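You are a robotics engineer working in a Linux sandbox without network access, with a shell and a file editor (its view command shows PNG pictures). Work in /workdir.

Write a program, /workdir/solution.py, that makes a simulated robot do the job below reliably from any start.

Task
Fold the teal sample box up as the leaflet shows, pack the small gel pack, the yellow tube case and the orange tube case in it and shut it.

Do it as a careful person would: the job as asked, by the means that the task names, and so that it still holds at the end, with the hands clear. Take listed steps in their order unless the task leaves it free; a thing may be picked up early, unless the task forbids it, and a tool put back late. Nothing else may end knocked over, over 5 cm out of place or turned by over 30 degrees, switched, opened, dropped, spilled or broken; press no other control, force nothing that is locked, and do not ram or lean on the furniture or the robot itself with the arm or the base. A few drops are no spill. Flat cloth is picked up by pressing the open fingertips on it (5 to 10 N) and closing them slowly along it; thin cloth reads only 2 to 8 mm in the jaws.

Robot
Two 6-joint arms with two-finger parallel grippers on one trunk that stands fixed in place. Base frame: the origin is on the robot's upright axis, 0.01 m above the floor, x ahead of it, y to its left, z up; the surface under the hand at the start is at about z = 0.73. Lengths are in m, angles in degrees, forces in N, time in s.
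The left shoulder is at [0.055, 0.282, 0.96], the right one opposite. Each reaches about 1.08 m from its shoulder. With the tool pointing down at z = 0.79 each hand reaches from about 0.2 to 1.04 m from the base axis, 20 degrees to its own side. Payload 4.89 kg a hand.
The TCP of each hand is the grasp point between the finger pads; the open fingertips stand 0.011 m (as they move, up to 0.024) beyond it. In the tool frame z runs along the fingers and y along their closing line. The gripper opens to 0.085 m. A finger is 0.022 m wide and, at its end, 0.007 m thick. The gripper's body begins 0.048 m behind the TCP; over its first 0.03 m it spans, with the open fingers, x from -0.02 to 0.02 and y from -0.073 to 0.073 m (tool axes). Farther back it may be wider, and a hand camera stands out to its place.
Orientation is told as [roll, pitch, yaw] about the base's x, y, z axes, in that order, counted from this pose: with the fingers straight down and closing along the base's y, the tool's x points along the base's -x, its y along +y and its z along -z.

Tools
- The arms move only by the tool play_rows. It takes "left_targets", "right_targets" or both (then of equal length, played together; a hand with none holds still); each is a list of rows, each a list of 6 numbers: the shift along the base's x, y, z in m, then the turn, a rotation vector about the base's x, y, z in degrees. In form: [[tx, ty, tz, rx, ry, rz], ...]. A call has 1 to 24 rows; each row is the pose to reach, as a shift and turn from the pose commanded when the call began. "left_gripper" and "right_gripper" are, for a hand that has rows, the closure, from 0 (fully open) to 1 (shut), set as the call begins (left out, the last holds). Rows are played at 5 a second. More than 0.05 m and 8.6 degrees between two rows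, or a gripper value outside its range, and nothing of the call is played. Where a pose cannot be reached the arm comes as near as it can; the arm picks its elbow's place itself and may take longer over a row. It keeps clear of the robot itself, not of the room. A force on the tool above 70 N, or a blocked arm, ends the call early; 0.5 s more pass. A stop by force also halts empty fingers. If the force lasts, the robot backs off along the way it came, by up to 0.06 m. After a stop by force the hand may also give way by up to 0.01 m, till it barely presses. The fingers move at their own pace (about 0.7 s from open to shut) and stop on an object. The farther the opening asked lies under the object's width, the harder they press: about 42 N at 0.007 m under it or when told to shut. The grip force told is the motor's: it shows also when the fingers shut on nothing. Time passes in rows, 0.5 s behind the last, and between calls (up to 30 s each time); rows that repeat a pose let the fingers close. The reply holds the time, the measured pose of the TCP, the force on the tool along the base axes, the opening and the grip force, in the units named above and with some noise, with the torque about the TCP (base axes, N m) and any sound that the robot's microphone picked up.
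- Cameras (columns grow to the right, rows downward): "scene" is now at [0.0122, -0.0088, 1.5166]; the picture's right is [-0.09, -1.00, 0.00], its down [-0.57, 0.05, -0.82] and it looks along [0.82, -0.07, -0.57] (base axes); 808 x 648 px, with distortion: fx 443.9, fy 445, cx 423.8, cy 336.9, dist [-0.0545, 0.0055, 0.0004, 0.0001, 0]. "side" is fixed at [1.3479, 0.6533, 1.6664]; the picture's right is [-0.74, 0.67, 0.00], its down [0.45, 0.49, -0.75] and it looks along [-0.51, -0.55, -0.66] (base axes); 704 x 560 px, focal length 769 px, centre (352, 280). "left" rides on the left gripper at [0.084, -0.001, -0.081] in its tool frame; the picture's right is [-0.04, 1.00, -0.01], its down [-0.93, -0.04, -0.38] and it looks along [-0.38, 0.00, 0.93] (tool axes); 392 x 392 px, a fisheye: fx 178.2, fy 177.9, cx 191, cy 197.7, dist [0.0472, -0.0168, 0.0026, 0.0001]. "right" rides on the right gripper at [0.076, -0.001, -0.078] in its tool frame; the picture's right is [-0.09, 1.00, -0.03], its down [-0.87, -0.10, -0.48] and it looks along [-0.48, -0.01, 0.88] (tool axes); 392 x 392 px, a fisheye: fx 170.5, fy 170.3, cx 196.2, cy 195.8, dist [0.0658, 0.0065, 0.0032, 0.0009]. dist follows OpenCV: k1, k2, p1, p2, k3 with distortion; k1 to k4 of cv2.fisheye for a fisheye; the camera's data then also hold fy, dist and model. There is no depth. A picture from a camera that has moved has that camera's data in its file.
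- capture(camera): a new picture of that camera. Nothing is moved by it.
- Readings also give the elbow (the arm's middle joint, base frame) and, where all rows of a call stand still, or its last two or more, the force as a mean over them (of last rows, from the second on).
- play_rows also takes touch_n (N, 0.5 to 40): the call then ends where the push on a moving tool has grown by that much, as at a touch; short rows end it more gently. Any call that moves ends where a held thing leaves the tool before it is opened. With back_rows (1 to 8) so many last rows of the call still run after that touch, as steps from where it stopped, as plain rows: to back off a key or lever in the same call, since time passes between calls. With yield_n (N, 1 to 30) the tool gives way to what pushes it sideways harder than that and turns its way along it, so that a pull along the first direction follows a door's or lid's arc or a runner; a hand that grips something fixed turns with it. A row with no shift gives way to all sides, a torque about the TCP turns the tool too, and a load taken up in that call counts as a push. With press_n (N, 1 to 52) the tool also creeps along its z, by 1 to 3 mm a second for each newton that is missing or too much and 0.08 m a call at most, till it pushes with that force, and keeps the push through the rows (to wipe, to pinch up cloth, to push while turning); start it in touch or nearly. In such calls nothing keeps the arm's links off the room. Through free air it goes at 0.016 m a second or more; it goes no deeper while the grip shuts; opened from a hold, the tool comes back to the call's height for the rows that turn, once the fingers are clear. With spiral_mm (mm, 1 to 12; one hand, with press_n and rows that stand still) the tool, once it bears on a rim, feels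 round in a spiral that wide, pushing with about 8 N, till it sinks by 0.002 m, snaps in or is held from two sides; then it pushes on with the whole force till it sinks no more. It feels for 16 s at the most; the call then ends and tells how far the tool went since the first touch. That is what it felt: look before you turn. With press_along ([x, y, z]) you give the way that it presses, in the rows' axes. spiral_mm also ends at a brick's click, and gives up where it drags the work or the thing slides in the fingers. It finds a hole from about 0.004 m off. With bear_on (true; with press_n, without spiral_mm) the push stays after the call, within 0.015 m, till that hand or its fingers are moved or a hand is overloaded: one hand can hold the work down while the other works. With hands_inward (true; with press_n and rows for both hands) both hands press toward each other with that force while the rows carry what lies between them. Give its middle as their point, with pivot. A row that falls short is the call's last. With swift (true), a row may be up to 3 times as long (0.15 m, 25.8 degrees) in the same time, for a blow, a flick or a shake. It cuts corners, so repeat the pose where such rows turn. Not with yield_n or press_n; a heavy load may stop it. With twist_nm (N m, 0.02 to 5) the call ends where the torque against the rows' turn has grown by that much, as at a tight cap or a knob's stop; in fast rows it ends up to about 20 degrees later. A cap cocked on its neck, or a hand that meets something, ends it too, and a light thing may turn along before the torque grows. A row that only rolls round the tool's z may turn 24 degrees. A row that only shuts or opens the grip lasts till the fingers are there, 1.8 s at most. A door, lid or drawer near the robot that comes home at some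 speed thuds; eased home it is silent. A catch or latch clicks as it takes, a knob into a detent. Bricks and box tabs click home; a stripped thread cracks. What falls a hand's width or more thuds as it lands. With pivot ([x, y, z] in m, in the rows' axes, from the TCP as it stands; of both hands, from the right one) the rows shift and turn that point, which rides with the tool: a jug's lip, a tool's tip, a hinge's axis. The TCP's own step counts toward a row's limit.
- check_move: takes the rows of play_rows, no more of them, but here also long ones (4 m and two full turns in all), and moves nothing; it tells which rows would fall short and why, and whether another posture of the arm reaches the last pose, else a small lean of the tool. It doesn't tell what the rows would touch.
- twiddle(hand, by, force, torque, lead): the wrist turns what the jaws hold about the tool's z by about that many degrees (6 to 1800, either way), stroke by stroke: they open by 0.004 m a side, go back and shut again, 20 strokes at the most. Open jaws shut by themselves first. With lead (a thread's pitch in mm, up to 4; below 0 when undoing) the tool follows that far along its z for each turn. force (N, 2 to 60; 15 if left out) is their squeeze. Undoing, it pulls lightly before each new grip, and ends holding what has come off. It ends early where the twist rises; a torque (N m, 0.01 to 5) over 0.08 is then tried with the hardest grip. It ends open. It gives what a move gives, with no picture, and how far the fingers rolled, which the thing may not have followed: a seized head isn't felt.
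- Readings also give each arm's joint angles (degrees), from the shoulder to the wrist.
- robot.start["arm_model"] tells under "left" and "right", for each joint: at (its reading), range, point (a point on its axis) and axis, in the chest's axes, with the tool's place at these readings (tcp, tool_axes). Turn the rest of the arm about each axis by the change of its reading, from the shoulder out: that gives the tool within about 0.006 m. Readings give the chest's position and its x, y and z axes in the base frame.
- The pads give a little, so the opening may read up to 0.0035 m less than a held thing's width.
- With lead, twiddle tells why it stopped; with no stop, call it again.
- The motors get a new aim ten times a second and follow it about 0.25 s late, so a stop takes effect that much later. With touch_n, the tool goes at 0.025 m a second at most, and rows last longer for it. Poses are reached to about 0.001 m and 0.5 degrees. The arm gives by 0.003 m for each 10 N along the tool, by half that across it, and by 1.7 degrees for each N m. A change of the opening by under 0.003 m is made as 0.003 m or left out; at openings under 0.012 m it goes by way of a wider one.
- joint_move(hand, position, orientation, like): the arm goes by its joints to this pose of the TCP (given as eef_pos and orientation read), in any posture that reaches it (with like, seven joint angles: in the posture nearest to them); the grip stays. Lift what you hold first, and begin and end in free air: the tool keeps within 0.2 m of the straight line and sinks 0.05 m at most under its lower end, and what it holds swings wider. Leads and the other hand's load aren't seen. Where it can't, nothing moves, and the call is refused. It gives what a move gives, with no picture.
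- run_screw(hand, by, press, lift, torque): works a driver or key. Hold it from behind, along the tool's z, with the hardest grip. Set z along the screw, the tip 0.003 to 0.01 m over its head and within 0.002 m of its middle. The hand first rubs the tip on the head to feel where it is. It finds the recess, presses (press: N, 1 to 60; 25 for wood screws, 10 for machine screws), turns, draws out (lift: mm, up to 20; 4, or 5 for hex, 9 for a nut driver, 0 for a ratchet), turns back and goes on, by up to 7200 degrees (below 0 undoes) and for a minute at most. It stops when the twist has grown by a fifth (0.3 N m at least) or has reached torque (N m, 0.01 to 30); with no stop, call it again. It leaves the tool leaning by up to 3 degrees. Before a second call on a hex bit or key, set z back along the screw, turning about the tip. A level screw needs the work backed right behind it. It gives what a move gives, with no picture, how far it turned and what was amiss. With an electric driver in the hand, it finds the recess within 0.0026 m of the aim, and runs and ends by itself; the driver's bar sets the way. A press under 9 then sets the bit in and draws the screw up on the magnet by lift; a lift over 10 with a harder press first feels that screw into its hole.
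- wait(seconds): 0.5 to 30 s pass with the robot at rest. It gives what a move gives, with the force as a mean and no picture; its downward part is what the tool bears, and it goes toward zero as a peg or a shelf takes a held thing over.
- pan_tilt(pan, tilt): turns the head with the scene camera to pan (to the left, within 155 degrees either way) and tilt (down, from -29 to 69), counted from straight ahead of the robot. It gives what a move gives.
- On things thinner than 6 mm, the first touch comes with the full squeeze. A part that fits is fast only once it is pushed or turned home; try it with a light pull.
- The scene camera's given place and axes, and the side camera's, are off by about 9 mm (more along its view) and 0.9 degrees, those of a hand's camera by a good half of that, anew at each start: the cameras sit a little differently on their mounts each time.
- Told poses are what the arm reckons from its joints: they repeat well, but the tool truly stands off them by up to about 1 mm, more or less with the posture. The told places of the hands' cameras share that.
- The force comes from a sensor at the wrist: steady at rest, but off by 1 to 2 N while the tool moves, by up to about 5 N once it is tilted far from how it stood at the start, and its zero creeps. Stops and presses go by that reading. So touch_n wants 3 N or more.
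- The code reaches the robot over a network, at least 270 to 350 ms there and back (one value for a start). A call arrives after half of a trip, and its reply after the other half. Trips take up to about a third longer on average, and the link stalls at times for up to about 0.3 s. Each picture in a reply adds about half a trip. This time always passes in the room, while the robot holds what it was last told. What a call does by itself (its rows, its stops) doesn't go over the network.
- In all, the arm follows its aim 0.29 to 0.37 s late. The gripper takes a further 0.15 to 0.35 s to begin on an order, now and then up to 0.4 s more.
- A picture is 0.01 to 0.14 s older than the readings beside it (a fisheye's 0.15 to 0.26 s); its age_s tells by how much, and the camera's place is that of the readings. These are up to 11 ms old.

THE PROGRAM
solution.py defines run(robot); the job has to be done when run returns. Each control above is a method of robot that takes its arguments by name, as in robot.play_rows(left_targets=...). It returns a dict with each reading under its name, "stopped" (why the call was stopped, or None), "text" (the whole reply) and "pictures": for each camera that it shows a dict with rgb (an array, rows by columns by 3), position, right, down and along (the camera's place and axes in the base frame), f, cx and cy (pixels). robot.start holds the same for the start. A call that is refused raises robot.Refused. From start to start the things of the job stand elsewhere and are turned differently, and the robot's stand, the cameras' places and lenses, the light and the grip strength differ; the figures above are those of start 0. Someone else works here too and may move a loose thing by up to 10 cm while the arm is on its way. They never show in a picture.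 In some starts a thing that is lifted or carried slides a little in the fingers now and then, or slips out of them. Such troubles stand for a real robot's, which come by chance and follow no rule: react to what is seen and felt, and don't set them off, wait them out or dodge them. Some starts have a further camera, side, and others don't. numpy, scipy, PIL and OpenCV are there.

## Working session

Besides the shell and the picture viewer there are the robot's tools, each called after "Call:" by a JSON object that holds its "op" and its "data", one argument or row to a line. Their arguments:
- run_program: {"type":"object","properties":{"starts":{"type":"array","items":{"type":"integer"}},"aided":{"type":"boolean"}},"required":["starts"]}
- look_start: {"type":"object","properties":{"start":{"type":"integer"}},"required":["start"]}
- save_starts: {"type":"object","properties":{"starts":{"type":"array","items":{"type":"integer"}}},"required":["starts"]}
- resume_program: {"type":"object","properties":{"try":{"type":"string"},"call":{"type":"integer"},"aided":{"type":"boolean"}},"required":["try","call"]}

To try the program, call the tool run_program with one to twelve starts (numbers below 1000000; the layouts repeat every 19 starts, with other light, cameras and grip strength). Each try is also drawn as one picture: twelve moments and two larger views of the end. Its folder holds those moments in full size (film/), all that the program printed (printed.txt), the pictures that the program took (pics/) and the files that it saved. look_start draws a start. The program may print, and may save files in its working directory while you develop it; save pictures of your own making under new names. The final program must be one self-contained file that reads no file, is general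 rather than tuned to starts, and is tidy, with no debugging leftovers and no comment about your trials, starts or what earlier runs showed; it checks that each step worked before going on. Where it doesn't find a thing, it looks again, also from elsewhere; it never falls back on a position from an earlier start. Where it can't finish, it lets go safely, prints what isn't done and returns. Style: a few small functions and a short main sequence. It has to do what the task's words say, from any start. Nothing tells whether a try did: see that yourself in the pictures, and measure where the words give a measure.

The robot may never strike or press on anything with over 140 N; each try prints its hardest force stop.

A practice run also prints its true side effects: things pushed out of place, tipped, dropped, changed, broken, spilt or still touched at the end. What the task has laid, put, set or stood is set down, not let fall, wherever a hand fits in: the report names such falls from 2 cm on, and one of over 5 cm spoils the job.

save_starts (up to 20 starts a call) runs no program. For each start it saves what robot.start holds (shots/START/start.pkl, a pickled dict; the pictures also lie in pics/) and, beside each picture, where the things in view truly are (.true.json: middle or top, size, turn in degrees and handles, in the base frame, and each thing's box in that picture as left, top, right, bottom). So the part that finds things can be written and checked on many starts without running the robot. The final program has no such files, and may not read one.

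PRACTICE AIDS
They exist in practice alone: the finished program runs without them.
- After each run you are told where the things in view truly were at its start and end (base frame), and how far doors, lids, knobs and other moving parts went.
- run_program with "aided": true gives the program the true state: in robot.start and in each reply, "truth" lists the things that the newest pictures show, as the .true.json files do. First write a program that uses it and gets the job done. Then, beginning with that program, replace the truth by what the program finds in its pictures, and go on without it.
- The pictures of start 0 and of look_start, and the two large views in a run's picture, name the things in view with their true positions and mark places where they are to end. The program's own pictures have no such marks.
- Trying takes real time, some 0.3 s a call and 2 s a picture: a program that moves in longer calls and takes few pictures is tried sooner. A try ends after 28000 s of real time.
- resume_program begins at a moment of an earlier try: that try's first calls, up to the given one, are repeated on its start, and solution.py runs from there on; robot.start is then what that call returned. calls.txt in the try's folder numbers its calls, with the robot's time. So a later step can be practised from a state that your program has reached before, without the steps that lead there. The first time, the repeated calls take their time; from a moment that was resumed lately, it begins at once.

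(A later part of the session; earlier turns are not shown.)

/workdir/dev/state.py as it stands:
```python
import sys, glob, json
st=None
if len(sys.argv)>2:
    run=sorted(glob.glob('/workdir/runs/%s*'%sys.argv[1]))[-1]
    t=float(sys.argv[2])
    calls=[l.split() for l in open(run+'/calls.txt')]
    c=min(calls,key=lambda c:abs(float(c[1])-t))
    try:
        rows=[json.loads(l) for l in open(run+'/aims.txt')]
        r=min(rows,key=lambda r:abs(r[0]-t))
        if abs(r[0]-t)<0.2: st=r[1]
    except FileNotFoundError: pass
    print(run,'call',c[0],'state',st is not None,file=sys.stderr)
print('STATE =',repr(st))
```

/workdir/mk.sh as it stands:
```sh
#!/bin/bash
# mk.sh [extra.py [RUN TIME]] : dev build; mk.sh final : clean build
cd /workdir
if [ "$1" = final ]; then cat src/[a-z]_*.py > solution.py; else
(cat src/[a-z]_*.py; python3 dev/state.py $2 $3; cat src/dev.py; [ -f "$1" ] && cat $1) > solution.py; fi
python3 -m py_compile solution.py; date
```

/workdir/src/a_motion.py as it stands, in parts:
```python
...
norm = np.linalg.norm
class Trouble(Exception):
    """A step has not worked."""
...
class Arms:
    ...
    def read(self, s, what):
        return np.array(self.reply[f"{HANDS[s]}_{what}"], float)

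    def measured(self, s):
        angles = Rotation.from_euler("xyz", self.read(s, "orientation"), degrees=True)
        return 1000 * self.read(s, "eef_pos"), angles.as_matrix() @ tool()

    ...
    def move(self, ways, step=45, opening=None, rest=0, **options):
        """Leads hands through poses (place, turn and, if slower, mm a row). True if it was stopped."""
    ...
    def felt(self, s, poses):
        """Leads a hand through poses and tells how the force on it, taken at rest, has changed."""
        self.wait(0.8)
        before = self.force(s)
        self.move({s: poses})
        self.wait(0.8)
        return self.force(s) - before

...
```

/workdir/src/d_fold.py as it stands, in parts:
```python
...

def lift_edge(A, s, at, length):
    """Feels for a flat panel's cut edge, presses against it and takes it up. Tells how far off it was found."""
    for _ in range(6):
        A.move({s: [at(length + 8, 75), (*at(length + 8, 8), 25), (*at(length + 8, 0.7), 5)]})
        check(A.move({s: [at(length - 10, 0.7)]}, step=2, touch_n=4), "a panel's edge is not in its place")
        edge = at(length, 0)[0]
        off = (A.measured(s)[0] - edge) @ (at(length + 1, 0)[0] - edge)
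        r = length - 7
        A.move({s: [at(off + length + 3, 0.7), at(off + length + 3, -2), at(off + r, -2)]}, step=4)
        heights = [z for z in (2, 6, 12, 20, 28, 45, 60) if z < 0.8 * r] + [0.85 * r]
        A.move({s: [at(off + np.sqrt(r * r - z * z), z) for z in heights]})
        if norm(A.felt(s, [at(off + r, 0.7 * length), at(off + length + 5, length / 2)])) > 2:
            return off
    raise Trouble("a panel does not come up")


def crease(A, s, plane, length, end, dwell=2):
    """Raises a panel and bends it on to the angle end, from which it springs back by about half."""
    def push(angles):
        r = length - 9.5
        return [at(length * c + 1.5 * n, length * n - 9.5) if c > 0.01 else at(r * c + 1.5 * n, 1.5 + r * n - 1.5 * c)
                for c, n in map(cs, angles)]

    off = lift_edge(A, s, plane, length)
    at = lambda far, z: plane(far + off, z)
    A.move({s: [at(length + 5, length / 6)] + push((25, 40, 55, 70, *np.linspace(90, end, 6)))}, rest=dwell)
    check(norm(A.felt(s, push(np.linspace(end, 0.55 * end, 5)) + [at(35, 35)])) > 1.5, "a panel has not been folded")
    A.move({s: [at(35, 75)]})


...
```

Call:
{"op": "run_program", "data": {
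  "starts": [0,2,7],
  "aided": true
}}

```text
start 0: the program ran to its end; ended at 98 s after 43 calls; force stops 0; side effects: none; picture: runs/042_start0/film.png
truly, at the start (base frame, m): teal sample box middle [0.756, 0.013, 0.732], turned -100.0 degrees; small gel pack middle [0.74, 0.238, 0.739]; teal sample box inside top [0.757, 0.012, 0.733], turned -100.0 degrees; yellow tube case middle [0.891, -0.203, 0.741], turned -7.0 degrees; orange tube case middle [0.666, -0.204, 0.741], turned -158.0 degrees; teal sample box left front ear middle [0.691, 0.14, 0.732], turned to -0.0 degrees (shut 90.0, open 0.0); teal sample box left side middle [0.776, 0.125, 0.732], turned to 0.0 degrees (shut 90.0, open 0.0); teal sample box wall top middle [0.647, 0.032, 0.732], turned to -0.0 degrees (shut 90.0, open 0.0); teal sample box inner wall middle [0.622, 0.037, 0.732], turned to 0.0 degrees (shut 90.0, open 0.0); teal sample box front wall middle [0.673, 0.028, 0.732], turned to -0.0 degrees (shut 90.0, open 0.0); teal sample box left back ear middle [0.858, 0.11, 0.732], turned to 0.0 degrees (shut 90.0, open 0.0); teal sample box back wall middle [0.838, -0.003, 0.732], turned to -0.0 degrees (shut 90.0, open 0.0); teal sample box right front ear middle [0.65, -0.084, 0.732], turned to -0.0 degrees (shut 90.0, open 0.0); teal sample box left lid wing middle [0.937, 0.085, 0.732], turned to 0.0 degrees (shut 90.0, open 0.0); teal sample box right side middle [0.735, -0.1, 0.732], turned to 0.0 degrees (shut 90.0, open 0.0); teal lab t-shirt middle [0.96, 0.484, 0.776], its own corners (two of the hem, then the upper outer ends) [[1.002, 0.582, 0.732], [0.984, 0.551, 0.732], [0.921, 0.582, 0.761], [0.934, 0.58, 0.734]], the middle of its top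 edge [0.938, 0.426, 0.809], 12% lying open
truly, at the end (base frame, m): teal sample box middle [0.754, -0.002, 0.732], turned -99.0 degrees; small gel pack middle [0.74, 0.238, 0.739]; teal sample box inside top [0.755, -0.002, 0.733], turned -99.0 degrees; yellow tube case middle [0.891, -0.203, 0.741], turned -7.0 degrees; orange tube case middle [0.666, -0.204, 0.741], turned -158.0 degrees; teal sample box left front ear middle [0.686, 0.124, 0.732], turned to 0.0 degrees (shut 90.0, open 0.0); teal sample box right front ear middle [0.65, -0.101, 0.732], turned to 0.0 degrees (shut 90.0, open 0.0)
truly, parts that move: teal sample box left front ear turns from 90 (shut) to 0 (open) degrees: -0 at the start, -0 to -0 on the way, 0 at the end; teal sample box left side turns from 90 (shut) to 0 (open) degrees: 0 at the start, 0 to 0.4 on the way, 0.1 at the end; teal sample box wall top turns from 90 (shut) to 0 (open) degrees: -0 at the start, -0 to -0 on the way, -0 at the end; teal sample box inner wall turns from 90 (shut) to 0 (open) degrees: 0 at the start, 0 to 0 on the way, -0 at the end; teal sample box front wall turns from 90 (shut) to 0 (open) degrees: -0 at the start, -0 to -0 on the way, 0 at the end; teal sample box left back ear turns from 90 (shut) to 0 (open) degrees: 0 at the start, 0 to 0 on the way, 0 at the end; teal sample box back wall turns from 90 (shut) to 0 (open) degrees: -0 at the start, -0 to -0 on the way, -0 at the end; teal sample box right front ear turns from 90 (shut) to 0 (open) degrees: -0 at the start, -0 to -0 on the way, 0 at the end
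Stopped because a panel's edge is not in its place. Not done: folding the box, packing it, shutting it.

start 2: the program ran to its end; ended at 129 s after 61 calls; force stops 0; side effects: none; picture: runs/042_start2/film.png
truly, at the start (base frame, m): teal sample box middle [0.709, 0.044, 0.739], turned -53.0 degrees; small gel pack middle [0.687, 0.228, 0.746]; teal sample box inside top [0.71, 0.045, 0.74], turned -53.0 degrees; yellow tube case middle [0.673, -0.23, 0.747], turned 22.0 degrees; orange tube case middle [0.878, -0.172, 0.747], turned -68.0 degrees; teal sample box left front ear middle [0.571, 0.082, 0.739], turned to -0.0 degrees (shut 90.0, open 0.0); teal sample box left side middle [0.64, 0.135, 0.739], turned to 0.0 degrees (shut 90.0, open 0.0); teal sample box right front ear middle [0.709, -0.099, 0.739], turned to -0.0 degrees (shut 90.0, open 0.0); teal sample box left back ear middle [0.707, 0.185, 0.739], turned to 0.0 degrees (shut 90.0, open 0.0); teal sample box front wall middle [0.642, -0.007, 0.739], turned to -0.0 degrees (shut 90.0, open 0.0); teal sample box wall top middle [0.621, -0.023, 0.739], turned to -0.0 degrees (shut 90.0, open 0.0); teal sample box inner wall middle [0.601, -0.038, 0.739], turned to 0.0 degrees (shut 90.0, open 0.0); teal sample box right side middle [0.778, -0.047, 0.739], turned to 0.0 degrees (shut 90.0, open 0.0); teal sample box left lid wing middle [0.779, 0.227, 0.739], turned to 0.0 degrees (shut 90.0, open 0.0); teal sample box back wall middle [0.776, 0.095, 0.739], turned to -0.0 degrees (shut 90.0, open 0.0)
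truly, at the end (base frame, m): teal sample box middle [0.702, 0.056, 0.739], turned -54.0 degrees; small gel pack middle [0.665, 0.257, 0.746]; teal sample box inside top [0.704, 0.057, 0.74], turned -54.0 degrees; yellow tube case middle [0.673, -0.23, 0.747], turned 22.0 degrees; orange tube case middle [0.878, -0.172, 0.747], turned -68.0 degrees; teal sample box left side middle [0.635, 0.148, 0.739], turned to 0.0 degrees (shut 90.0, open 0.0); teal sample box left back ear middle [0.703, 0.197, 0.739], turned to 0.0 degrees (shut 90.0, open 0.0); teal sample box left front ear middle [0.565, 0.097, 0.739], turned to 0.0 degrees (shut 90.0, open 0.0); teal sample box left lid wing middle [0.776, 0.237, 0.739], turned to 0.0 degrees (shut 90.0, open 0.0)
truly, parts that move: teal sample box left front ear turns from 90 (shut) to 0 (open) degrees: -0 at the start, -0 to -0 on the way, 0 at the end; teal sample box left side turns from 90 (shut) to 0 (open) degrees: 0 at the start, 0 to 0 on the way, 0 at the end; teal sample box right front ear turns from 90 (shut) to 0 (open) degrees: -0 at the start, -0 to -0 on the way, 0 at the end; teal sample box left back ear turns from 90 (shut) to 0 (open) degrees: 0 at the start, 0 to 0 on the way, 0 at the end; teal sample box front wall turns from 90 (shut) to 0 (open) degrees: -0 at the start, -0 to -0 on the way, 0 at the end; teal sample box wall top turns from 90 (shut) to 0 (open) degrees: -0 at the start, -0 to -0 on the way, -0 at the end; teal sample box inner wall turns from 90 (shut) to 0 (open) degrees: 0 at the start, 0 to 0 on the way, -0 at the end; teal sample box right side turns from 90 (shut) to 0 (open) degrees: 0 at the start, 0 to 1.2 on the way, 0.8 at the end
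Stopped because a panel's edge is not in its place. Not done: folding the box, packing it, shutting it.

start 7: the program ran to its end; ended at 93 s after 43 calls; force stops 0; side effects: none; picture: runs/042_start7/film.png
truly, at the start (base frame, m): teal sample box middle [0.758, -0.122, 0.736], turned -102.0 degrees; small gel pack middle [0.683, 0.133, 0.743]; teal sample box inside top [0.76, -0.122, 0.737], turned -102.0 degrees; yellow tube case middle [0.776, -0.345, 0.744], turned 175.0 degrees; orange tube case middle [0.558, -0.349, 0.744], turned -172.0 degrees; teal sample box left front ear middle [0.697, 0.007, 0.736], turned to -0.0 degrees (shut 90.0, open 0.0); teal sample box inner wall middle [0.626, -0.094, 0.736], turned to 0.0 degrees (shut 90.0, open 0.0); teal sample box wall top middle [0.651, -0.099, 0.736], turned to -0.0 degrees (shut 90.0, open 0.0); teal sample box front wall middle [0.676, -0.105, 0.736], turned to -0.0 degrees (shut 90.0, open 0.0); teal sample box left side middle [0.782, -0.01, 0.736], turned to 0.0 degrees (shut 90.0, open 0.0); teal sample box right front ear middle [0.65, -0.216, 0.736], turned to -0.0 degrees (shut 90.0, open 0.0); teal sample box right side middle [0.735, -0.234, 0.736], turned to 0.0 degrees (shut 90.0, open 0.0); teal sample box left back ear middle [0.864, -0.028, 0.736], turned to 0.0 degrees (shut 90.0, open 0.0); teal sample box back wall middle [0.841, -0.139, 0.736], turned to -0.0 degrees (shut 90.0, open 0.0); teal sample box right back ear middle [0.817, -0.251, 0.736], turned to 0.0 degrees (shut 90.0, open 0.0)
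truly, at the end (base frame, m): teal sample box middle [0.758, -0.136, 0.736], turned -101.0 degrees; small gel pack middle [0.683, 0.133, 0.743]; teal sample box inside top [0.759, -0.136, 0.737], turned -101.0 degrees; yellow tube case middle [0.776, -0.345, 0.744], turned 175.0 degrees; orange tube case middle [0.558, -0.349, 0.744], turned -172.0 degrees; teal sample box right front ear middle [0.651, -0.231, 0.736], turned to 0.0 degrees (shut 90.0, open 0.0); teal sample box right side middle [0.736, -0.248, 0.736], turned to 0.0 degrees (shut 90.0, open 0.0); teal sample box inner wall middle [0.624, -0.11, 0.736], turned to -0.0 degrees (shut 90.0, open 0.0); teal sample box wall top middle [0.649, -0.115, 0.736], turned to -0.0 degrees (shut 90.0, open 0.0); teal sample box front wall middle [0.675, -0.12, 0.736], turned to 0.0 degrees (shut 90.0, open 0.0); teal sample box right back ear middle [0.818, -0.263, 0.736], turned to 0.0 degrees (shut 90.0, open 0.0)
truly, parts that move: teal sample box left front ear turns from 90 (shut) to 0 (open) degrees: -0 at the start, -0 to -0 on the way, 0 at the end; teal sample box inner wall turns from 90 (shut) to 0 (open) degrees: 0 at the start, 0 to 0 on the way, -0 at the end; teal sample box wall top turns from 90 (shut) to 0 (open) degrees: -0 at the start, -0 to -0 on the way, -0 at the end; teal sample box front wall turns from 90 (shut) to 0 (open) degrees: -0 at the start, -0 to -0 on the way, 0 at the end; teal sample box left side turns from 90 (shut) to 0 (open) degrees: 0 at the start, 0 to 0.5 on the way, 0.2 at the end; teal sample box right front ear turns from 90 (shut) to 0 (open) degrees: -0 at the start, -0 to -0 on the way, 0 at the end; teal sample box right side turns from 90 (shut) to 0 (open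) degrees: 0 at the start, 0 to 0 on the way, 0 at the end; teal sample box left back ear turns from 90 (shut) to 0 (open) degrees: 0 at the start, 0 to 0 on the way, 0 at the end
Stopped because a panel's edge is not in its place. Not done: folding the box, packing it, shutting it.
```

```bash
cd /workdir && awk '/hold/{p=1} /withdraw/{p=0} p' runs/042_start0/log.txt | cut -c1-110;  awk '/hold/{p=1} /withdraw/{p=0} p' runs/042_start2/log.txt | cut -c1-110 | head -16
```

```text
 46.3 hold/bear R(-0 -5 6) F(-0.3 6.6 35.1) box(0 -1 1) y0 t0 
 48.7 take_over/rise L(-342 331 230) F(-0.2 -0.3 0.4)  
 52.0 take_over L(0 159 100) F(-0.5 0.1 0.4)  
      fit True [54, 41, 0] moved (0.0 -0.0 0.0) ERR (0.3 0.5 0.2 -0.1)
 55.9 lift_edge L(1 156 1) F(-0.6 -0.4 -0.1) box(-1 -1 1) y0 t0 
 58.2 lift_edge L(2 147 0) F(0.4 1.7 0.4) box(0 0 1) y0 t0  stopped in row 7 (left hand): touch on the row's l
 60.2 lift_edge L(0 143 -0) F(-0.3 4.8 4.1) box(0 -5 1) y0 t0 
 62.5 lift_edge L(-0 122 33) F(0.0 -0.1 -0.2) box(0 -7 1) y0 t0 
 65.5 lift_edge/felt L(-1 152 23) F(-0.3 0.1 -0.5)  
      felt (-0.38 0.95 -0.20)
 69.6 lift_edge L(-1 156 1) F(-0.5 -0.1 -0.3)  
 72.7 lift_edge L(-1 140 1) F(-0.5 0.6 -0.2) box(0 -9 1) y0 t0  stopped in row 10 (left hand): touch on the ro
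 74.8 lift_edge L(1 135 0) F(-1.0 3.2 5.2) box(0 -13 1) y0 t0 
 77.0 lift_edge L(0 116 32) F(-1.0 0.1 0.0) box(1 -15 1) y1 t0 
 81.1 lift_edge/felt L(-1 145 22) F(-0.5 0.1 0.0)  
      felt (-0.30 -0.05 0.20)
 85.2 lift_edge L(-0 156 1) F(-0.2 0.9 0.4)  
 88.3 lift_edge L(-1 138 1) F(-0.3 0.0 0.2)  
 79.5 hold/bear L(-0 6 7) F(-2.0 -5.6 40.8)  
 81.8 take_over/rise R(-450 -215 221) F(0.4 0.2 0.1)  
 85.4 take_over R(0 -160 101) F(-0.0 0.1 0.1)  
      fit True [39, 0, 42] moved (0.2 -0.2 -0.2) ERR (0.1 -0.1 0.6 -0.1)
 89.0 lift_edge R(1 -156 1) F(-0.1 0.3 0.5)  
 91.3 lift_edge R(1 -148 -0) F(-0.0 0.3 0.2)   stopped in row 7 (right hand): touch on the row's lin
 93.3 lift_edge R(-0 -142 -1) F(-0.0 -4.0 0.9) box(1 5 1) y0 t0 
 95.5 lift_edge R(-0 -123 32) F(0.3 -0.5 -0.2) box(1 6 1) y0 t0 
 99.3 lift_edge/felt R(-0 -152 24) F(-0.1 -0.2 0.2)  
      felt (-0.52 0.64 0.30)
103.3 lift_edge R(-1 -154 1) F(0.2 0.1 0.8)  
106.3 lift_edge R(-1 -141 2) F(0.1 0.1 0.0) box(0 7 1) y0 t0  stopped in row 10 (right hand): touch on the row
108.2 lift_edge R(0 -135 -1) F(0.0 -2.8 4.2) box(2 13 1) y-1 t0 
110.4 lift_edge R(-0 -116 32) F(-0.2 -0.2 -0.1) box(2 14 1) y-1 t0 
113.5 lift_edge/felt R(0 -146 22) F(0.0 1.0 0.3)  
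      felt (0.12 1.16 0.50)
```

```bash
cd /workdir && python3 - <<'E'
p='src/d_fold.py'; s=open(p).read()
i=s.index('def lift_edge'); j=s.index('def crease')
s=s[:i]+'''def lift_edge(A, s, at, length):
    """Slides the fingers against a flat panel's cut edge and takes it up. Tells how far off the edge was met."""
    edge, r, off = at(length, 0)[0], length - 7, 0
    for _ in range(6):
        A.move({s: [at(length + 8, 75), (*at(length + 8, 8), 25), (*at(length + 8, -2), 5)]})
        for _ in range(3):
            A.move({s: [at(off + r, -2)]}, step=4)
            expected, off = off, (A.measured(s)[0] - edge) @ (at(length + 1, 0)[0] - edge)
            if off > expected - 2:
                break
        heights = [z for z in (2, 6, 12, 20, 28, 45, 60) if z < 0.8 * r] + [0.85 * r]
        A.move({s: [at(off + np.sqrt(r * r - z * z), z) for z in heights]})
        if norm(A.felt(s, [at(off + r, 0.7 * length), at(off + length + 5, length / 2)])) > 2:
            return off + 1
    raise Trouble("a panel does not come up")


'''+s[j:]
open(p,'w').write(s)
E
./mk.sh
```

```text
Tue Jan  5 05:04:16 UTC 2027
```

Call:
{"op": "run_program", "data": {
  "starts": [0,2,7],
  "aided": true
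}}

```text
start 0: the program ran to its end; ended at 315 s after 149 calls; force stops 0; side effects: none; picture: runs/043_start0/film.png
truly, at the start (base frame, m): teal sample box middle [0.756, 0.013, 0.732], turned -100.0 degrees; small gel pack middle [0.74, 0.238, 0.739]; teal sample box inside top [0.757, 0.012, 0.733], turned -100.0 degrees; yellow tube case middle [0.891, -0.203, 0.741], turned -7.0 degrees; orange tube case middle [0.666, -0.204, 0.741], turned -158.0 degrees; teal sample box left front ear middle [0.691, 0.14, 0.732], turned to -0.0 degrees (shut 90.0, open 0.0); teal sample box left side middle [0.776, 0.125, 0.732], turned to 0.0 degrees (shut 90.0, open 0.0); teal sample box wall top middle [0.647, 0.032, 0.732], turned to -0.0 degrees (shut 90.0, open 0.0); teal sample box inner wall middle [0.622, 0.037, 0.732], turned to 0.0 degrees (shut 90.0, open 0.0); teal sample box front wall middle [0.673, 0.028, 0.732], turned to -0.0 degrees (shut 90.0, open 0.0); teal sample box left back ear middle [0.858, 0.11, 0.732], turned to 0.0 degrees (shut 90.0, open 0.0); teal sample box back wall middle [0.838, -0.003, 0.732], turned to -0.0 degrees (shut 90.0, open 0.0); teal sample box right front ear middle [0.65, -0.084, 0.732], turned to -0.0 degrees (shut 90.0, open 0.0); teal sample box left lid wing middle [0.937, 0.085, 0.732], turned to 0.0 degrees (shut 90.0, open 0.0); teal sample box right side middle [0.735, -0.1, 0.732], turned to 0.0 degrees (shut 90.0, open 0.0); teal lab t-shirt middle [0.96, 0.484, 0.776], its own corners (two of the hem, then the upper outer ends) [[1.002, 0.582, 0.732], [0.984, 0.551, 0.732], [0.921, 0.582, 0.761], [0.934, 0.58, 0.734]], the middle of its top edge [0.938, 0.426, 0.809], 12% lying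 open
truly, at the end (base frame, m): teal sample box middle [0.752, 0.012, 0.732], turned -99.0 degrees; small gel pack middle [0.74, 0.238, 0.739]; teal sample box inside top [0.753, 0.012, 0.733], turned -99.0 degrees; yellow tube case middle [0.891, -0.203, 0.741], turned -7.0 degrees; orange tube case middle [0.666, -0.204, 0.741], turned -158.0 degrees; teal sample box left front ear middle [0.695, 0.088, 0.756], turned to 70.9 degrees (shut 90.0, open 0.0)
truly, parts that move: teal sample box left front ear turns from 90 (shut) to 0 (open) degrees: -0 at the start, -35.4 to 125.9 on the way, 70.9 at the end; teal sample box left side turns from 90 (shut) to 0 (open) degrees: 0 at the start, 0 to 148.3 on the way, 86.5 at the end; teal sample box wall top turns from 90 (shut) to 0 (open) degrees: -0 at the start, -0 to 98.5 on the way, 45.6 at the end; teal sample box inner wall turns from 90 (shut) to 0 (open) degrees: 0 at the start, -0.6 to 67 on the way, 30 at the end; teal sample box front wall turns from 90 (shut) to 0 (open) degrees: -0 at the start, -0 to 90.6 on the way, 15.8 at the end; teal sample box left back ear turns from 90 (shut) to 0 (open) degrees: 0 at the start, -35.3 to 166.4 on the way, 88.1 at the end; teal sample box back wall turns from 90 (shut) to 0 (open) degrees: -0 at the start, -0 to 0.2 on the way, 0.1 at the end; teal sample box right front ear turns from 90 (shut) to 0 (open) degrees: -0 at the start, -37.2 to 125.7 on the way, 70.3 at the end
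Stopped because the fingers have not come to bear on the box. Not done: folding the box, packing it, shutting it.

start 2: the program ran to its end; ended at 339 s after 167 calls; force stops 0; side effects: none; picture: runs/043_start2/film.png
truly, at the start (base frame, m): teal sample box middle [0.709, 0.044, 0.739], turned -53.0 degrees; small gel pack middle [0.687, 0.228, 0.746]; teal sample box inside top [0.71, 0.045, 0.74], turned -53.0 degrees; yellow tube case middle [0.673, -0.23, 0.747], turned 22.0 degrees; orange tube case middle [0.878, -0.172, 0.747], turned -68.0 degrees; teal sample box left front ear middle [0.571, 0.082, 0.739], turned to -0.0 degrees (shut 90.0, open 0.0); teal sample box left side middle [0.64, 0.135, 0.739], turned to 0.0 degrees (shut 90.0, open 0.0); teal sample box right front ear middle [0.709, -0.099, 0.739], turned to -0.0 degrees (shut 90.0, open 0.0); teal sample box left back ear middle [0.707, 0.185, 0.739], turned to 0.0 degrees (shut 90.0, open 0.0); teal sample box front wall middle [0.642, -0.007, 0.739], turned to -0.0 degrees (shut 90.0, open 0.0); teal sample box wall top middle [0.621, -0.023, 0.739], turned to -0.0 degrees (shut 90.0, open 0.0); teal sample box inner wall middle [0.601, -0.038, 0.739], turned to 0.0 degrees (shut 90.0, open 0.0); teal sample box right side middle [0.778, -0.047, 0.739], turned to 0.0 degrees (shut 90.0, open 0.0); teal sample box left lid wing middle [0.779, 0.227, 0.739], turned to 0.0 degrees (shut 90.0, open 0.0); teal sample box back wall middle [0.776, 0.095, 0.739], turned to -0.0 degrees (shut 90.0, open 0.0)
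truly, at the end (base frame, m): teal sample box middle [0.704, 0.04, 0.739], turned -55.0 degrees; small gel pack middle [0.665, 0.256, 0.746]; teal sample box inside top [0.706, 0.041, 0.74], turned -55.0 degrees; yellow tube case middle [0.673, -0.23, 0.747], turned 22.0 degrees; orange tube case middle [0.878, -0.172, 0.747], turned -68.0 degrees; teal sample box left side middle [0.651, 0.116, 0.761], turned to 86.7 degrees (shut 90.0, open 0.0); teal sample box left back ear middle [0.714, 0.129, 0.763], turned to 88.1 degrees (shut 90.0, open 0.0); teal sample box left lid wing middle [0.781, 0.22, 0.739], turned to 0.1 degrees (shut 90.0, open 0.0); teal sample box left front ear middle [0.611, 0.055, 0.763], turned to 71.4 degrees (shut 90.0, open 0.0)
truly, parts that move: teal sample box left front ear turns from 90 (shut) to 0 (open) degrees: -0 at the start, -37.9 to 125.7 on the way, 71.4 at the end; teal sample box left side turns from 90 (shut) to 0 (open) degrees: 0 at the start, 0 to 148.9 on the way, 86.7 at the end; teal sample box right front ear turns from 90 (shut) to 0 (open) degrees: -0 at the start, -27.9 to 125.4 on the way, 70.3 at the end; teal sample box left back ear turns from 90 (shut) to 0 (open) degrees: 0 at the start, -37.9 to 166.1 on the way, 88.1 at the end; teal sample box front wall turns from 90 (shut) to 0 (open) degrees: -0 at the start, -0 to 90.6 on the way, 15.9 at the end; teal sample box wall top turns from 90 (shut) to 0 (open) degrees: -0 at the start, -0 to 98.5 on the way, 49 at the end; teal sample box inner wall turns from 90 (shut) to 0 (open) degrees: 0 at the start, -0.5 to 66.3 on the way, 32.6 at the end; teal sample box right side turns from 90 (shut) to 0 (open) degrees: 0 at the start, 0 to 146.6 on the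 way, 85.5 at the end
Stopped because the fingers have not come to bear on the box. Not done: folding the box, packing it, shutting it.

start 7: the program ran to its end; ended at 300 s after 150 calls; force stops 0; side effects: none; picture: runs/043_start7/film.png
truly, at the start (base frame, m): teal sample box middle [0.758, -0.122, 0.736], turned -102.0 degrees; small gel pack middle [0.683, 0.133, 0.743]; teal sample box inside top [0.76, -0.122, 0.737], turned -102.0 degrees; yellow tube case middle [0.776, -0.345, 0.744], turned 175.0 degrees; orange tube case middle [0.558, -0.349, 0.744], turned -172.0 degrees; teal sample box left front ear middle [0.697, 0.007, 0.736], turned to -0.0 degrees (shut 90.0, open 0.0); teal sample box inner wall middle [0.626, -0.094, 0.736], turned to 0.0 degrees (shut 90.0, open 0.0); teal sample box wall top middle [0.651, -0.099, 0.736], turned to -0.0 degrees (shut 90.0, open 0.0); teal sample box front wall middle [0.676, -0.105, 0.736], turned to -0.0 degrees (shut 90.0, open 0.0); teal sample box left side middle [0.782, -0.01, 0.736], turned to 0.0 degrees (shut 90.0, open 0.0); teal sample box right front ear middle [0.65, -0.216, 0.736], turned to -0.0 degrees (shut 90.0, open 0.0); teal sample box right side middle [0.735, -0.234, 0.736], turned to 0.0 degrees (shut 90.0, open 0.0); teal sample box left back ear middle [0.864, -0.028, 0.736], turned to 0.0 degrees (shut 90.0, open 0.0); teal sample box back wall middle [0.841, -0.139, 0.736], turned to -0.0 degrees (shut 90.0, open 0.0); teal sample box right back ear middle [0.817, -0.251, 0.736], turned to 0.0 degrees (shut 90.0, open 0.0)
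truly, at the end (base frame, m): teal sample box middle [0.752, -0.135, 0.736], turned -95.0 degrees; small gel pack middle [0.683, 0.133, 0.743]; teal sample box inside top [0.754, -0.135, 0.737], turned -95.0 degrees; yellow tube case middle [0.776, -0.345, 0.744], turned 175.0 degrees; orange tube case middle [0.558, -0.349, 0.744], turned -172.0 degrees; teal sample box right front ear middle [0.679, -0.194, 0.76], turned to 71.6 degrees (shut 90.0, open 0.0); teal sample box inner wall middle [0.647, -0.125, 0.775], turned to 32.1 degrees (shut 90.0, open 0.0); teal sample box right side middle [0.744, -0.227, 0.759], turned to 87.4 degrees (shut 90.0, open 0.0); teal sample box wall top middle [0.646, -0.125, 0.75], turned to 50.6 degrees (shut 90.0, open 0.0); teal sample box front wall middle [0.669, -0.127, 0.742], turned to 14.4 degrees (shut 90.0, open 0.0); teal sample box right back ear middle [0.805, -0.207, 0.759], turned to 87.8 degrees (shut 90.0, open 0.0)
truly, parts that move: teal sample box left front ear turns from 90 (shut) to 0 (open) degrees: -0 at the start, -27.9 to 147 on the way, 80.4 at the end; teal sample box inner wall turns from 90 (shut) to 0 (open) degrees: 0 at the start, 0 to 64 on the way, 32.1 at the end; teal sample box wall top turns from 90 (shut) to 0 (open) degrees: -0 at the start, -0 to 98.3 on the way, 50.6 at the end; teal sample box front wall turns from 90 (shut) to 0 (open) degrees: -0 at the start, -0.3 to 90.6 on the way, 14.4 at the end; teal sample box left side turns from 90 (shut) to 0 (open) degrees: 0 at the start, 0 to 146.6 on the way, 86.6 at the end; teal sample box right front ear turns from 90 (shut) to 0 (open) degrees: -0 at the start, -44.3 to 125.8 on the way, 71.6 at the end; teal sample box right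 side turns from 90 (shut) to 0 (open) degrees: 0 at the start, 0 to 150.5 on the way, 87.4 at the end; teal sample box left back ear turns from 90 (shut) to 0 (open) degrees: 0 at the start, -27.9 to 172 on the way, 91.5 at the end
Stopped because the fingers have not come to bear on the box. Not done: folding the box, packing it, shutting it.
```

```bash
cd /workdir; awk '/hold/{p=1} /withdraw/{p=0} p' runs/043_start0/log.txt | grep -v "fold_ear [LR].*)  $" | cut -c1-140
```

```text
 45.3 hold/bear R(-1 -5 6) F(-0.2 4.8 35.1)  
 47.7 take_over/rise L(-343 332 229) F(-0.5 0.2 0.1)  
 51.0 take_over L(-0 160 100) F(-0.7 1.1 -0.1) box(0 0 1) y0 t0 
      fit True [54, 40, 0] moved (0.2 -0.0 0.0) ERR (0.5 0.2 0.2 0.1)
 55.1 lift_edge L(-0 155 0) F(-2.4 -0.1 3.9)  
 57.0 lift_edge L(0 147 0) F(-3.0 15.8 6.1)  
 59.2 lift_edge L(0 127 38) F(-4.5 12.3 11.4) box(-1 -2 1) y0 t0 LS56
 62.4 lift_edge/felt L(0 152 23) F(-0.5 -0.2 0.4) box(-1 -2 1) y-1 t0 LS28
      felt (3.47 -11.77 -10.50)
 73.8 crease L(0 72 21) F(-2.7 3.3 10.0)  LS148 LFE-34 LBE-34
 77.8 crease/felt L(0 139 35) F(-1.1 0.3 -0.2)  LS88 LFE-17 LBE-17
      felt (1.46 -2.99 -9.10)
 80.7 crease L(-0 138 75) F(-0.5 0.2 0.2)  
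 84.1 hold/bear L(-0 33 6) F(-0.4 -5.0 39.8)  
 87.2 take_over/rise R(-1 -6 77) F(-1.1 0.2 0.2)  
 89.5 take_over R(-0 -160 100) F(-0.0 1.2 -0.2) box(0 -1 1) y-1 t0 
      fit True [70, 0, 44] moved (0.2 -1.7 -0.3) ERR (0.4 -0.1 0.2 -0.2)
 93.6 lift_edge R(1 -155 -1) F(-2.5 0.2 5.1) box(0 0 1) y0 t0 
 95.4 lift_edge R(1 -147 -0) F(-1.6 -19.0 8.1) box(0 1 1) y1 t0 
 97.6 lift_edge R(1 -125 37) F(0.2 -6.1 6.2) box(0 2 1) y1 t0 RS59
100.7 lift_edge/felt R(-0 -151 22) F(0.1 1.2 0.5)  RS30
      felt (-0.30 6.46 -2.80)
112.4 crease R(1 -71 20) F(-1.8 -5.8 9.7) box(1 2 1) y1 t0 RS148 RFE-36 RBE-36
116.3 crease/felt R(-0 -137 34) F(0.3 -0.0 -0.4)  RS88 RFE-17 RBE-17
      felt (1.83 5.94 -10.00)
119.2 crease R(-0 -137 75) F(-0.2 0.6 -0.7)  
120.8 fold_sides R(0 -160 99) F(0.1 0.5 -0.3)  
      fit True [67, 0, 42] moved (0.4 2.6 0.2) ERR (0.2 -0.1 0.2 -0.1)
127.3 fold_ear R(69 -61 21) F(0.6 -0.1 0.3) box(0 0 1) y0 t0 RBE98
131.1 fold_ear/felt R(98 -66 24) F(-0.5 -0.3 0.2)  RBE54
      felt (-1.49 -0.17 -0.60)
135.9 fold_ear R(29 -71 13) F(0.4 1.5 0.4)  RS83 RBE165
138.1 fold_ear R(25 -134 74) F(0.1 0.4 -0.7)  RS80 RBE88
142.1 fold_ear R(-69 -57 21) F(-1.6 -0.6 -0.6)  RS86 RFE96
145.1 fold_ear/felt R(-98 -66 23) F(-0.1 0.2 0.5)  RS84 RFE56
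      felt (0.98 0.18 0.40)
149.8 fold_ear R(-49 -55 23) F(-0.7 0.1 0.8)  RFE126
152.0 fold_ear R(-25 -135 74) F(-0.6 0.8 0.6)  RS76 RFE70
155.7 hold/bear R(40 -5 6) F(-3.2 4.2 37.1)  
158.2 take_over/rise L(-1 34 78) F(0.8 -0.3 0.1)  
160.2 take_over L(-0 160 101) F(-0.3 -0.6 0.2)  
      fit True [57, 39, 0] moved (0.6 0.0 0.1) ERR (0.6 0.2 0.2 -0.0)
166.6 fold_ear L(68 62 21) F(0.7 0.0 0.8) box(0 0 1) y-1 t0 LBE101
170.4 fold_ear/felt L(98 66 24) F(-0.9 0.0 0.1)  LS86 LBE54
      felt (-1.49 -0.17 0.10)
175.2 fold_ear L(29 72 14) F(-0.5 -0.7 0.7)  LS83 LBE166
178.3 fold_ear L(26 135 75) F(-0.2 -0.3 -0.4)  LS79 LBE88
182.4 fold_ear L(-68 58 21) F(-1.8 1.3 -0.4)  LS86 LFE97
185.4 fold_ear/felt L(-98 66 24) F(-0.5 0.5 1.1)  LS84 LFE55
      felt (1.26 -0.78 1.20)
190.1 fold_ear L(-49 55 23) F(-0.9 0.4 0.8)  LFE126
192.4 fold_ear L(-25 135 75) F(-0.2 -0.3 0.0)  LS76 LFE71
194.0 roll_front L(-0 161 100) F(-0.7 0.1 0.2) box(0 -1 1) y-1 t0 
      fit True [58, 38, 0] moved (0.6 -0.5 -0.3) ERR (0.6 0.2 0.2 -0.0)
200.2 lift_edge L(-175 0 0) F(-1.7 0.4 7.4) box(-1 -1 1) y0 t0 
202.0 lift_edge L(-167 0 -0) F(-22.6 1.3 10.8) box(0 0 1) y0 t0 
205.5 lift_edge L(-118 0 75) F(-0.2 -0.1 0.0) box(1 0 1) y0 t0 WT8
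208.6 lift_edge/felt L(-172 1 48) F(-0.2 -0.1 0.4)  
      felt (0.58 -0.40 0.30)
212.7 lift_edge L(-175 -0 -0) F(-0.2 1.3 5.7)  
214.6 lift_edge L(-165 0 0) F(-19.4 1.7 10.5)  
217.2 lift_edge L(-117 0 74) F(-2.8 -0.5 -1.3) box(2 0 1) y0 t0 FW43 WT25 IW10
220.4 lift_edge/felt L(-170 0 48) F(-0.6 0.3 1.0) box(1 0 1) y0 t0 FW18 WT10 IW2
      felt (2.46 0.46 2.10)
227.3 roll_front L(-67 0 77) F(-2.0 -0.9 0.3)  RS74 LFE87 RFE87 FW81 WT20 IW7
230.6 roll_front/felt L(-135 1 51) F(0.5 -0.4 0.6)  LFE71 RFE70 FW42 WT11 IW2
      felt (2.09 0.80 0.50)
235.4 pinch_side/rise R(41 -6 76) F(-1.4 0.3 -1.0)  
239.4 pinch_side R(15 -97 7) F(0.6 0.0 0.6) w40.0 g0  
241.7 pinch_side R(15 -92 6) F(0.7 0.2 0.3) w2.9 g36 box(0 1 1) y0 t0 RS90 RFE86
243.6 roll_front L(-66 1 76) F(-1.4 -0.2 0.0) box(1 0 1) y0 t0 LS74 LFE88 RFE89 FW86 WT15 IW4
247.0 roll_front L(-37 0 55) F(0.1 -0.7 6.4) box(2 0 1) y-1 t0 LS85 LFE99 FW91 WT67 IW12
251.1 roll_front L(-24 1 28) F(0.0 0.0 7.1) box(1 1 1) y0 t0 LS91 LFE92 WT98 IW27
254.6 lock_front L(-27 1 7) F(0.2 -1.3 9.1) box(-1 0 1) y1 t0 LFE90 IW55
256.9 lock_front/grip R(15 -92 6) F(-0.5 -0.3 0.1) w19.9 g0  
258.3 lock_front R(15 -92 58) F(-0.2 0.1 -0.5) w19.9 g0  
261.7 lock_front R(19 -30 66) F(-0.9 0.2 -0.2)  
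264.8 hold/bear R(24 -4 6) F(-2.0 7.3 41.7)  
266.1 lock_front L(-32 1 11) F(4.9 0.4 -0.2)  FW89 IW60
267.3 lock_front L(-33 1 13) F(18.3 -3.2 -2.3)  IW62
268.6 lock_front L(-36 0 14) F(27.8 -5.2 -0.1) box(-3 0 1) y1 t0 WT96
269.9 lock_front L(-40 -0 15) F(33.9 -4.7 -0.6) box(-6 -1 1) y2 t0 IW65
271.1 lock_front L(-42 0 15) F(41.4 -6.6 7.8) box(-8 0 1) y2 t0 WT93 IW67
275.2 lock_front L(-1 160 100) F(-0.1 -0.2 0.1) box(-7 0 1) y2 t0 LS88 RS88 LFE85 RFE86 FW52 WT58 IW37
      fit False [24, 9, 15] moved (-8.0 -0.6 2.8) ERR (-0.6 -0.3 0.2 0.7)
      OVERRIDE
280.3 lock_front/bear L(-57 -0 52) F(3.7 -3.3 18.4) box(0 -1 1) y0 t0 LS90 RS90 LFE87 FW50 WT72 IW48
281.9 lock_front/rise L(-57 -0 76) F(0.4 -0.8 -0.4)  LS87 RS88 LFE85 WT58 IW37
284.7 lock_front L(-28 -0 7) F(2.6 -0.6 3.9)  LFE82 RFE82 FW37
285.9 lock_front L(-34 0 10) F(0.6 -0.4 0.6)  FW35 WT54 IW35
287.3 lock_front L(-40 -1 11) F(1.0 0.2 0.9) box(1 0 1) y0 t0 LFE80 RFE80 FW32 WT52
288.5 lock_front L(-46 -0 11) F(0.8 0.6 1.1)  FW30 WT50 IW33
289.7 lock_front L(-52 0 11) F(1.0 -1.0 0.7)  LFE78 RFE78 FW27 WT47
290.9 lock_front L(-57 -0 7) F(1.7 0.5 3.9)  LFE76 RFE76 FW22 IW31
292.1 lock_front L(-62 0 8) F(5.0 -0.9 3.3)  LFE74 WT45
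293.4 lock_front L(-67 0 8) F(4.7 -0.7 5.0)  LFE71 RFE70 FW12
294.7 lock_front L(-73 1 8) F(3.2 0.7 4.3)  FW4
295.9 lock_front L(-80 1 7) F(2.7 0.0 3.8)  FW1
297.1 lock_front L(-87 0 7) F(2.4 -0.7 3.2)  
300.7 lock_front L(0 160 100) F(-0.2 0.7 0.1)  FW16
      fit False [20, 8, 16] moved (0.0 -0.6 0.8) ERR (-1.5 -0.2 0.2 0.9)
      OVERRIDE
305.6 lock_front/bear L(-60 1 43) F(0.4 -0.4 -0.1) box(0 0 1) y0 t0 
```

```bash
cd /workdir && for k in 2 7; do awk '/pinch_side R|pinch_side L/{p=1} /OVERRIDE/{if(p)exit} p' runs/043_start$k/log.txt | cut -c1-120; echo; done; grep -l "click" runs/*/log.txt; grep -h -B16 -A1 "click" runs/030*/log.txt | cut -c1-150
```

```text
265.2 pinch_side L(15 98 8) F(-0.4 -0.3 0.6) w39.9 g0  
267.4 pinch_side L(15 91 6) F(-0.8 -0.0 1.1) w2.7 g27  LS90 LFE86
269.9 roll_front R(-66 -0 76) F(-0.9 -0.1 -0.6) box(3 -1 1) y1 t0 LFE89 RFE88 FW85 WT14 IW4
273.2 roll_front R(-37 -0 56) F(1.3 1.0 7.4) box(3 0 1) y1 t0 RS83 RFE101 FW90 WT62 IW13
277.4 roll_front R(-25 -1 28) F(1.2 -0.6 6.7) box(3 -1 1) y1 t0 RS90 RFE92 WT98 IW29
280.8 lock_front R(-27 0 6) F(2.5 -0.9 5.8) box(0 0 1) y0 t0 RFE90 IW57
282.9 lock_front/grip L(14 91 6) F(-0.6 0.1 0.1) w20.1 g0  
284.3 lock_front L(15 92 58) F(-0.9 -0.7 -0.1) w20.1 g0  
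287.7 lock_front L(19 30 66) F(-1.1 -0.9 0.2)  
290.7 hold/bear L(25 4 7) F(-3.6 -4.1 43.4)  
291.8 lock_front R(-32 1 11) F(5.9 -1.0 -1.6)  IW61
293.1 lock_front R(-33 1 12) F(21.5 0.1 -3.2) box(-1 0 1) y0 t0 WT96
294.2 lock_front R(-37 1 14) F(28.3 1.7 0.4) box(-4 1 1) y-1 t0 IW63
295.4 lock_front R(-41 2 16) F(34.2 1.3 1.1) box(-6 1 1) y-2 t0 IW65
296.6 lock_front R(-43 2 16) F(42.1 4.3 9.0) box(-9 1 1) y-2 t0 WT94
300.6 lock_front R(1 -160 99) F(0.5 0.3 0.3) box(-8 1 1) y-2 t0 LS88 RS86 LFE86 RFE84 FW52 WT57 IW36
      fit True [49, 16, 12] moved (-15.1 0.9 -2.2) ERR (-7.2 -0.3 0.6 -0.2)

225.4 pinch_side R(15 -97 8) F(-0.1 0.4 0.4) w40.0 g0  
227.5 pinch_side R(16 -92 6) F(-0.6 0.3 2.5) w2.9 g33 box(-1 0 2) y0 t0 RS90 RFE86
229.8 roll_front L(-67 -0 77) F(-1.6 0.3 -0.6) box(-1 0 2) y-1 t0 LFE88 RFE89 FW84 WT19 IW4
233.1 roll_front L(-37 0 55) F(-2.1 -1.1 6.1) box(0 0 2) y-1 t0 LS84 LFE103 FW91 WT68 IW12
237.0 roll_front L(-25 1 29) F(1.3 0.7 6.5) box(-1 0 2) y-1 t0 LS90 LFE92 WT98 IW26
240.3 lock_front L(-27 -0 7) F(1.8 0.6 8.3) box(-3 -1 2) y0 t0 LFE90 IW53
242.6 lock_front/grip R(15 -91 6) F(0.4 0.1 -0.1) w20.0 g0  
243.9 lock_front R(15 -91 58) F(0.1 0.7 0.0) w20.0 g0  
247.2 lock_front R(20 -30 67) F(0.3 0.7 0.0)  
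250.1 hold/bear R(25 -4 6) F(1.9 7.1 42.9)  
251.2 lock_front L(-32 0 11) F(4.0 1.0 0.9)  FW89 IW58
252.3 lock_front L(-35 1 13) F(13.0 -0.1 0.0)  IW61
253.4 lock_front L(-39 1 16) F(23.6 -2.8 3.4) box(-5 -1 2) y0 t0 WT96
254.4 lock_front L(-42 1 18) F(28.4 -2.3 4.9) box(-7 -2 2) y1 t0 IW63
255.5 lock_front L(-45 1 19) F(34.3 -2.4 15.2) box(-10 -1 2) y1 t0 
256.6 lock_front L(-48 1 19) F(43.7 -4.9 13.4) box(-13 -2 2) y2 t0 
260.6 lock_front L(-1 160 100) F(0.1 0.0 1.0) box(-12 -2 2) y2 t0 LS87 LFE85 RFE86 FW52 WT58 IW35
      fit False [36, 12, 16] moved (-13.6 -0.4 2.1) ERR (-1.4 1.3 -0.3 -0.2)

runs/030_start0/log.txt
140.9 z22       L(12.8 91.7 5.7) F(-3.2 1.2 3.9) w2.9 g36 R(-24.4 -0.1 24.1) F(1.7 2.1 2.4) box(-1 0 1) y0 t0 LS90 RS90 LFE90 RFE90 LBE92 RBE89 FW90 W
142.1 z13       L(12.6 91.7 5.7) F(-3.9 0.9 3.5) w2.9 g36 R(-27.7 -0.1 15.2) F(2.3 0.3 3.2) box(-1 0 1) y0 t0 IW49
143.3 z7        L(12.6 91.8 5.7) F(-4.1 0.9 2.9) w3.2 g36 R(-27.9 -0.3 9.2) F(1.3 -0.5 3.2) box(-2 0 1) y-1 t0 IW54
144.6 z0        L(12.5 91.9 5.6) F(-2.9 0.9 2.8) w3.2 g37 R(-27.9 0.0 6.5) F(-0.4 1.0 13.1) box(-2 0 1) y-1 t0 IW56
147.3 open      L(12.3 91.8 6.3) F(-0.6 0.2 -0.5) w19.9 g0 R(-28.1 -0.0 6.5) F(-0.9 1.0 13.4) box(-2 0 1) y-1 t0 
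148.8 up        L(14.7 91.3 57.8) F(0.0 0.0 -0.3) w19.9 g0 R(-28.1 -0.0 6.5) F(-0.3 0.6 13.1) box(-2 0 1) y-1 t0 
152.3 over      L(20.2 19.4 64.1) F(1.1 -1.1 0.3) R(-28.1 -0.0 6.5) F(-0.6 0.7 13.4) box(-2 0 1) y-1 t0 
155.2 hold      L(25.1 3.5 6.9) F(0.2 -6.4 44.5) R(-28.1 -0.0 6.5) F(1.7 2.1 11.4) box(-2 0 1) y-1 t0 
156.4 u-42      L(25.1 3.6 6.9) F(-0.8 -6.7 45.2) R(-31.3 -0.5 7.1) F(8.3 0.9 5.7) box(-2 0 1) y-1 t0 FW89 WT97 IW61
157.6 u-48      L(24.6 3.6 6.9) F(-2.9 -6.1 46.5) R(-32.1 -0.4 7.4) F(23.1 5.9 -0.5) box(-2 0 1) y-1 t0 WT96 IW63
158.9 u-54      L(23.5 3.9 6.7) F(-6.5 -5.2 47.8) R(-37.7 -0.6 8.8) F(24.2 4.5 -2.2) box(-4 0 1) y-1 t0 FW88 WT83 IW83
160.1 u-60      L(22.2 3.9 6.5) F(-9.9 -5.1 48.4) R(-42.4 -0.6 9.8) F(29.7 5.0 -4.0) box(-5 1 1) y-1 t0 FW89 WT74 IW96
161.3 u-66      L(20.6 3.7 6.7) F(-15.5 -3.8 51.4) R(-47.6 -0.5 11.5) F(33.3 4.4 -3.0) box(-7 1 1) y-2 t0 WT70 IW106
162.5 u-72      L(18.7 3.1 6.9) F(-20.5 -3.5 52.3) R(-51.3 -0.5 12.1) F(40.1 5.0 -2.5) box(-9 1 1) y-2 t0 FW90 IW109
163.8 u-78      L(16.8 2.6 6.8) F(-26.0 -3.0 53.4) R(-54.1 -1.3 13.1) F(46.9 5.1 -3.5) box(-12 1 1) y-2 t0 WT71
167.8 z52       R(-59.6 -0.8 52.2) F(-1.5 0.2 -0.5) box(-10 1 1) y-2 t0 WT78 IW101
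169.0 z48       R(-59.3 -0.7 49.7) F(-0.1 0.6 3.7) box(-10 1 1) y-2 t0 WT81 IW98 heard: click, click
170.3 z44       R(-57.3 -1.1 46.0) F(3.9 0.1 3.0) box(-9 1 1) y-2 t0 FW89
```

```bash
cd /workdir && for k in 2 7; do grep -A0 "lift_edge [LR].* \(3[0-9]\|7[0-9]\)) F\|fit\|felt (" runs/043_start$k/log.txt | head -32 | cut -c1-100; echo; done
```

```text
      fit True [142, 105, 96, 111, 106] moved (-31.6 3.1 1.0) ERR (-0.2 0.2 0.6 0.0) (1.0 -1.2 4.2 -
--
      fit True [39, 0, 41] moved (0.1 -0.2 -0.1) ERR (-0.1 -0.1 0.6 -0.1)
--
 92.2 lift_edge R(-0 -127 37) F(-2.8 -10.4 8.9) box(0 1 1) y0 t0 RS57
--
      felt (2.47 10.78 -8.70)
--
      felt (1.67 4.38 -10.00)
--
      fit True [54, 46, 0] moved (0.7 1.3 0.2) ERR (0.2 0.2 0.6 -0.2)
--
129.5 lift_edge L(1 126 37) F(-3.1 16.1 16.5) box(0 -4 1) y0 t0 LS55
--
      felt (2.36 -16.59 -15.80)
--
      felt (-0.08 -5.08 -9.00)
--
      fit True [48, 43, 0] moved (0.1 -3.6 -0.1) ERR (0.2 0.2 0.6 -0.2)
--
      felt (-1.50 -0.50 -0.50)
--
      felt (1.42 -0.44 0.00)
--
      fit True [41, 0, 39] moved (-0.4 0.4 -0.0) ERR (-0.3 0.3 0.6 -0.3)
--
      felt (-1.48 -0.64 -0.10)
--
      felt (1.68 0.24 0.00)
--
      fit True [41, 0, 41] moved (0.3 0.1 0.1) ERR (-0.4 0.0 0.6 -0.2)
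--

      fit True [138, 100, 106, 108, 125] moved (-12.4 -4.6 0.1) ERR (0.4 0.3 -0.3 0.0) (1.0 -7.9 -3.
--
      fit True [57, 45, 0] moved (-0.1 0.2 0.1) ERR (0.3 0.5 -0.3 0.1)
--
 57.5 lift_edge L(0 127 38) F(-2.7 11.9 11.1) box(-1 -1 2) y0 t0 LS56
--
      felt (3.18 -11.29 -11.10)
--
      felt (3.36 -4.81 -10.00)
--
      fit True [58, 0, 41] moved (0.4 -1.6 -0.3) ERR (0.5 0.1 -0.3 0.0)
--
 95.1 lift_edge R(1 -124 38) F(-3.3 -14.2 14.7) box(0 2 2) y0 t0 RS58
--
      felt (-0.54 4.39 -2.60)
--
      felt (0.31 4.26 -8.40)
--
      fit True [59, 0, 38] moved (0.4 3.0 0.1) ERR (0.5 0.2 -0.3 -0.2)
--
      felt (-1.24 0.55 -0.80)
--
      felt (0.38 0.59 0.90)
--
      felt (0.80 0.07 -0.30)
--
      fit True [56, 44, 0] moved (0.3 0.1 0.2) ERR (0.5 0.4 -0.3 0.3)
--
      felt (-2.60 -2.69 -1.30)
--
      felt (21.26 -13.22 -1.40)
--
```

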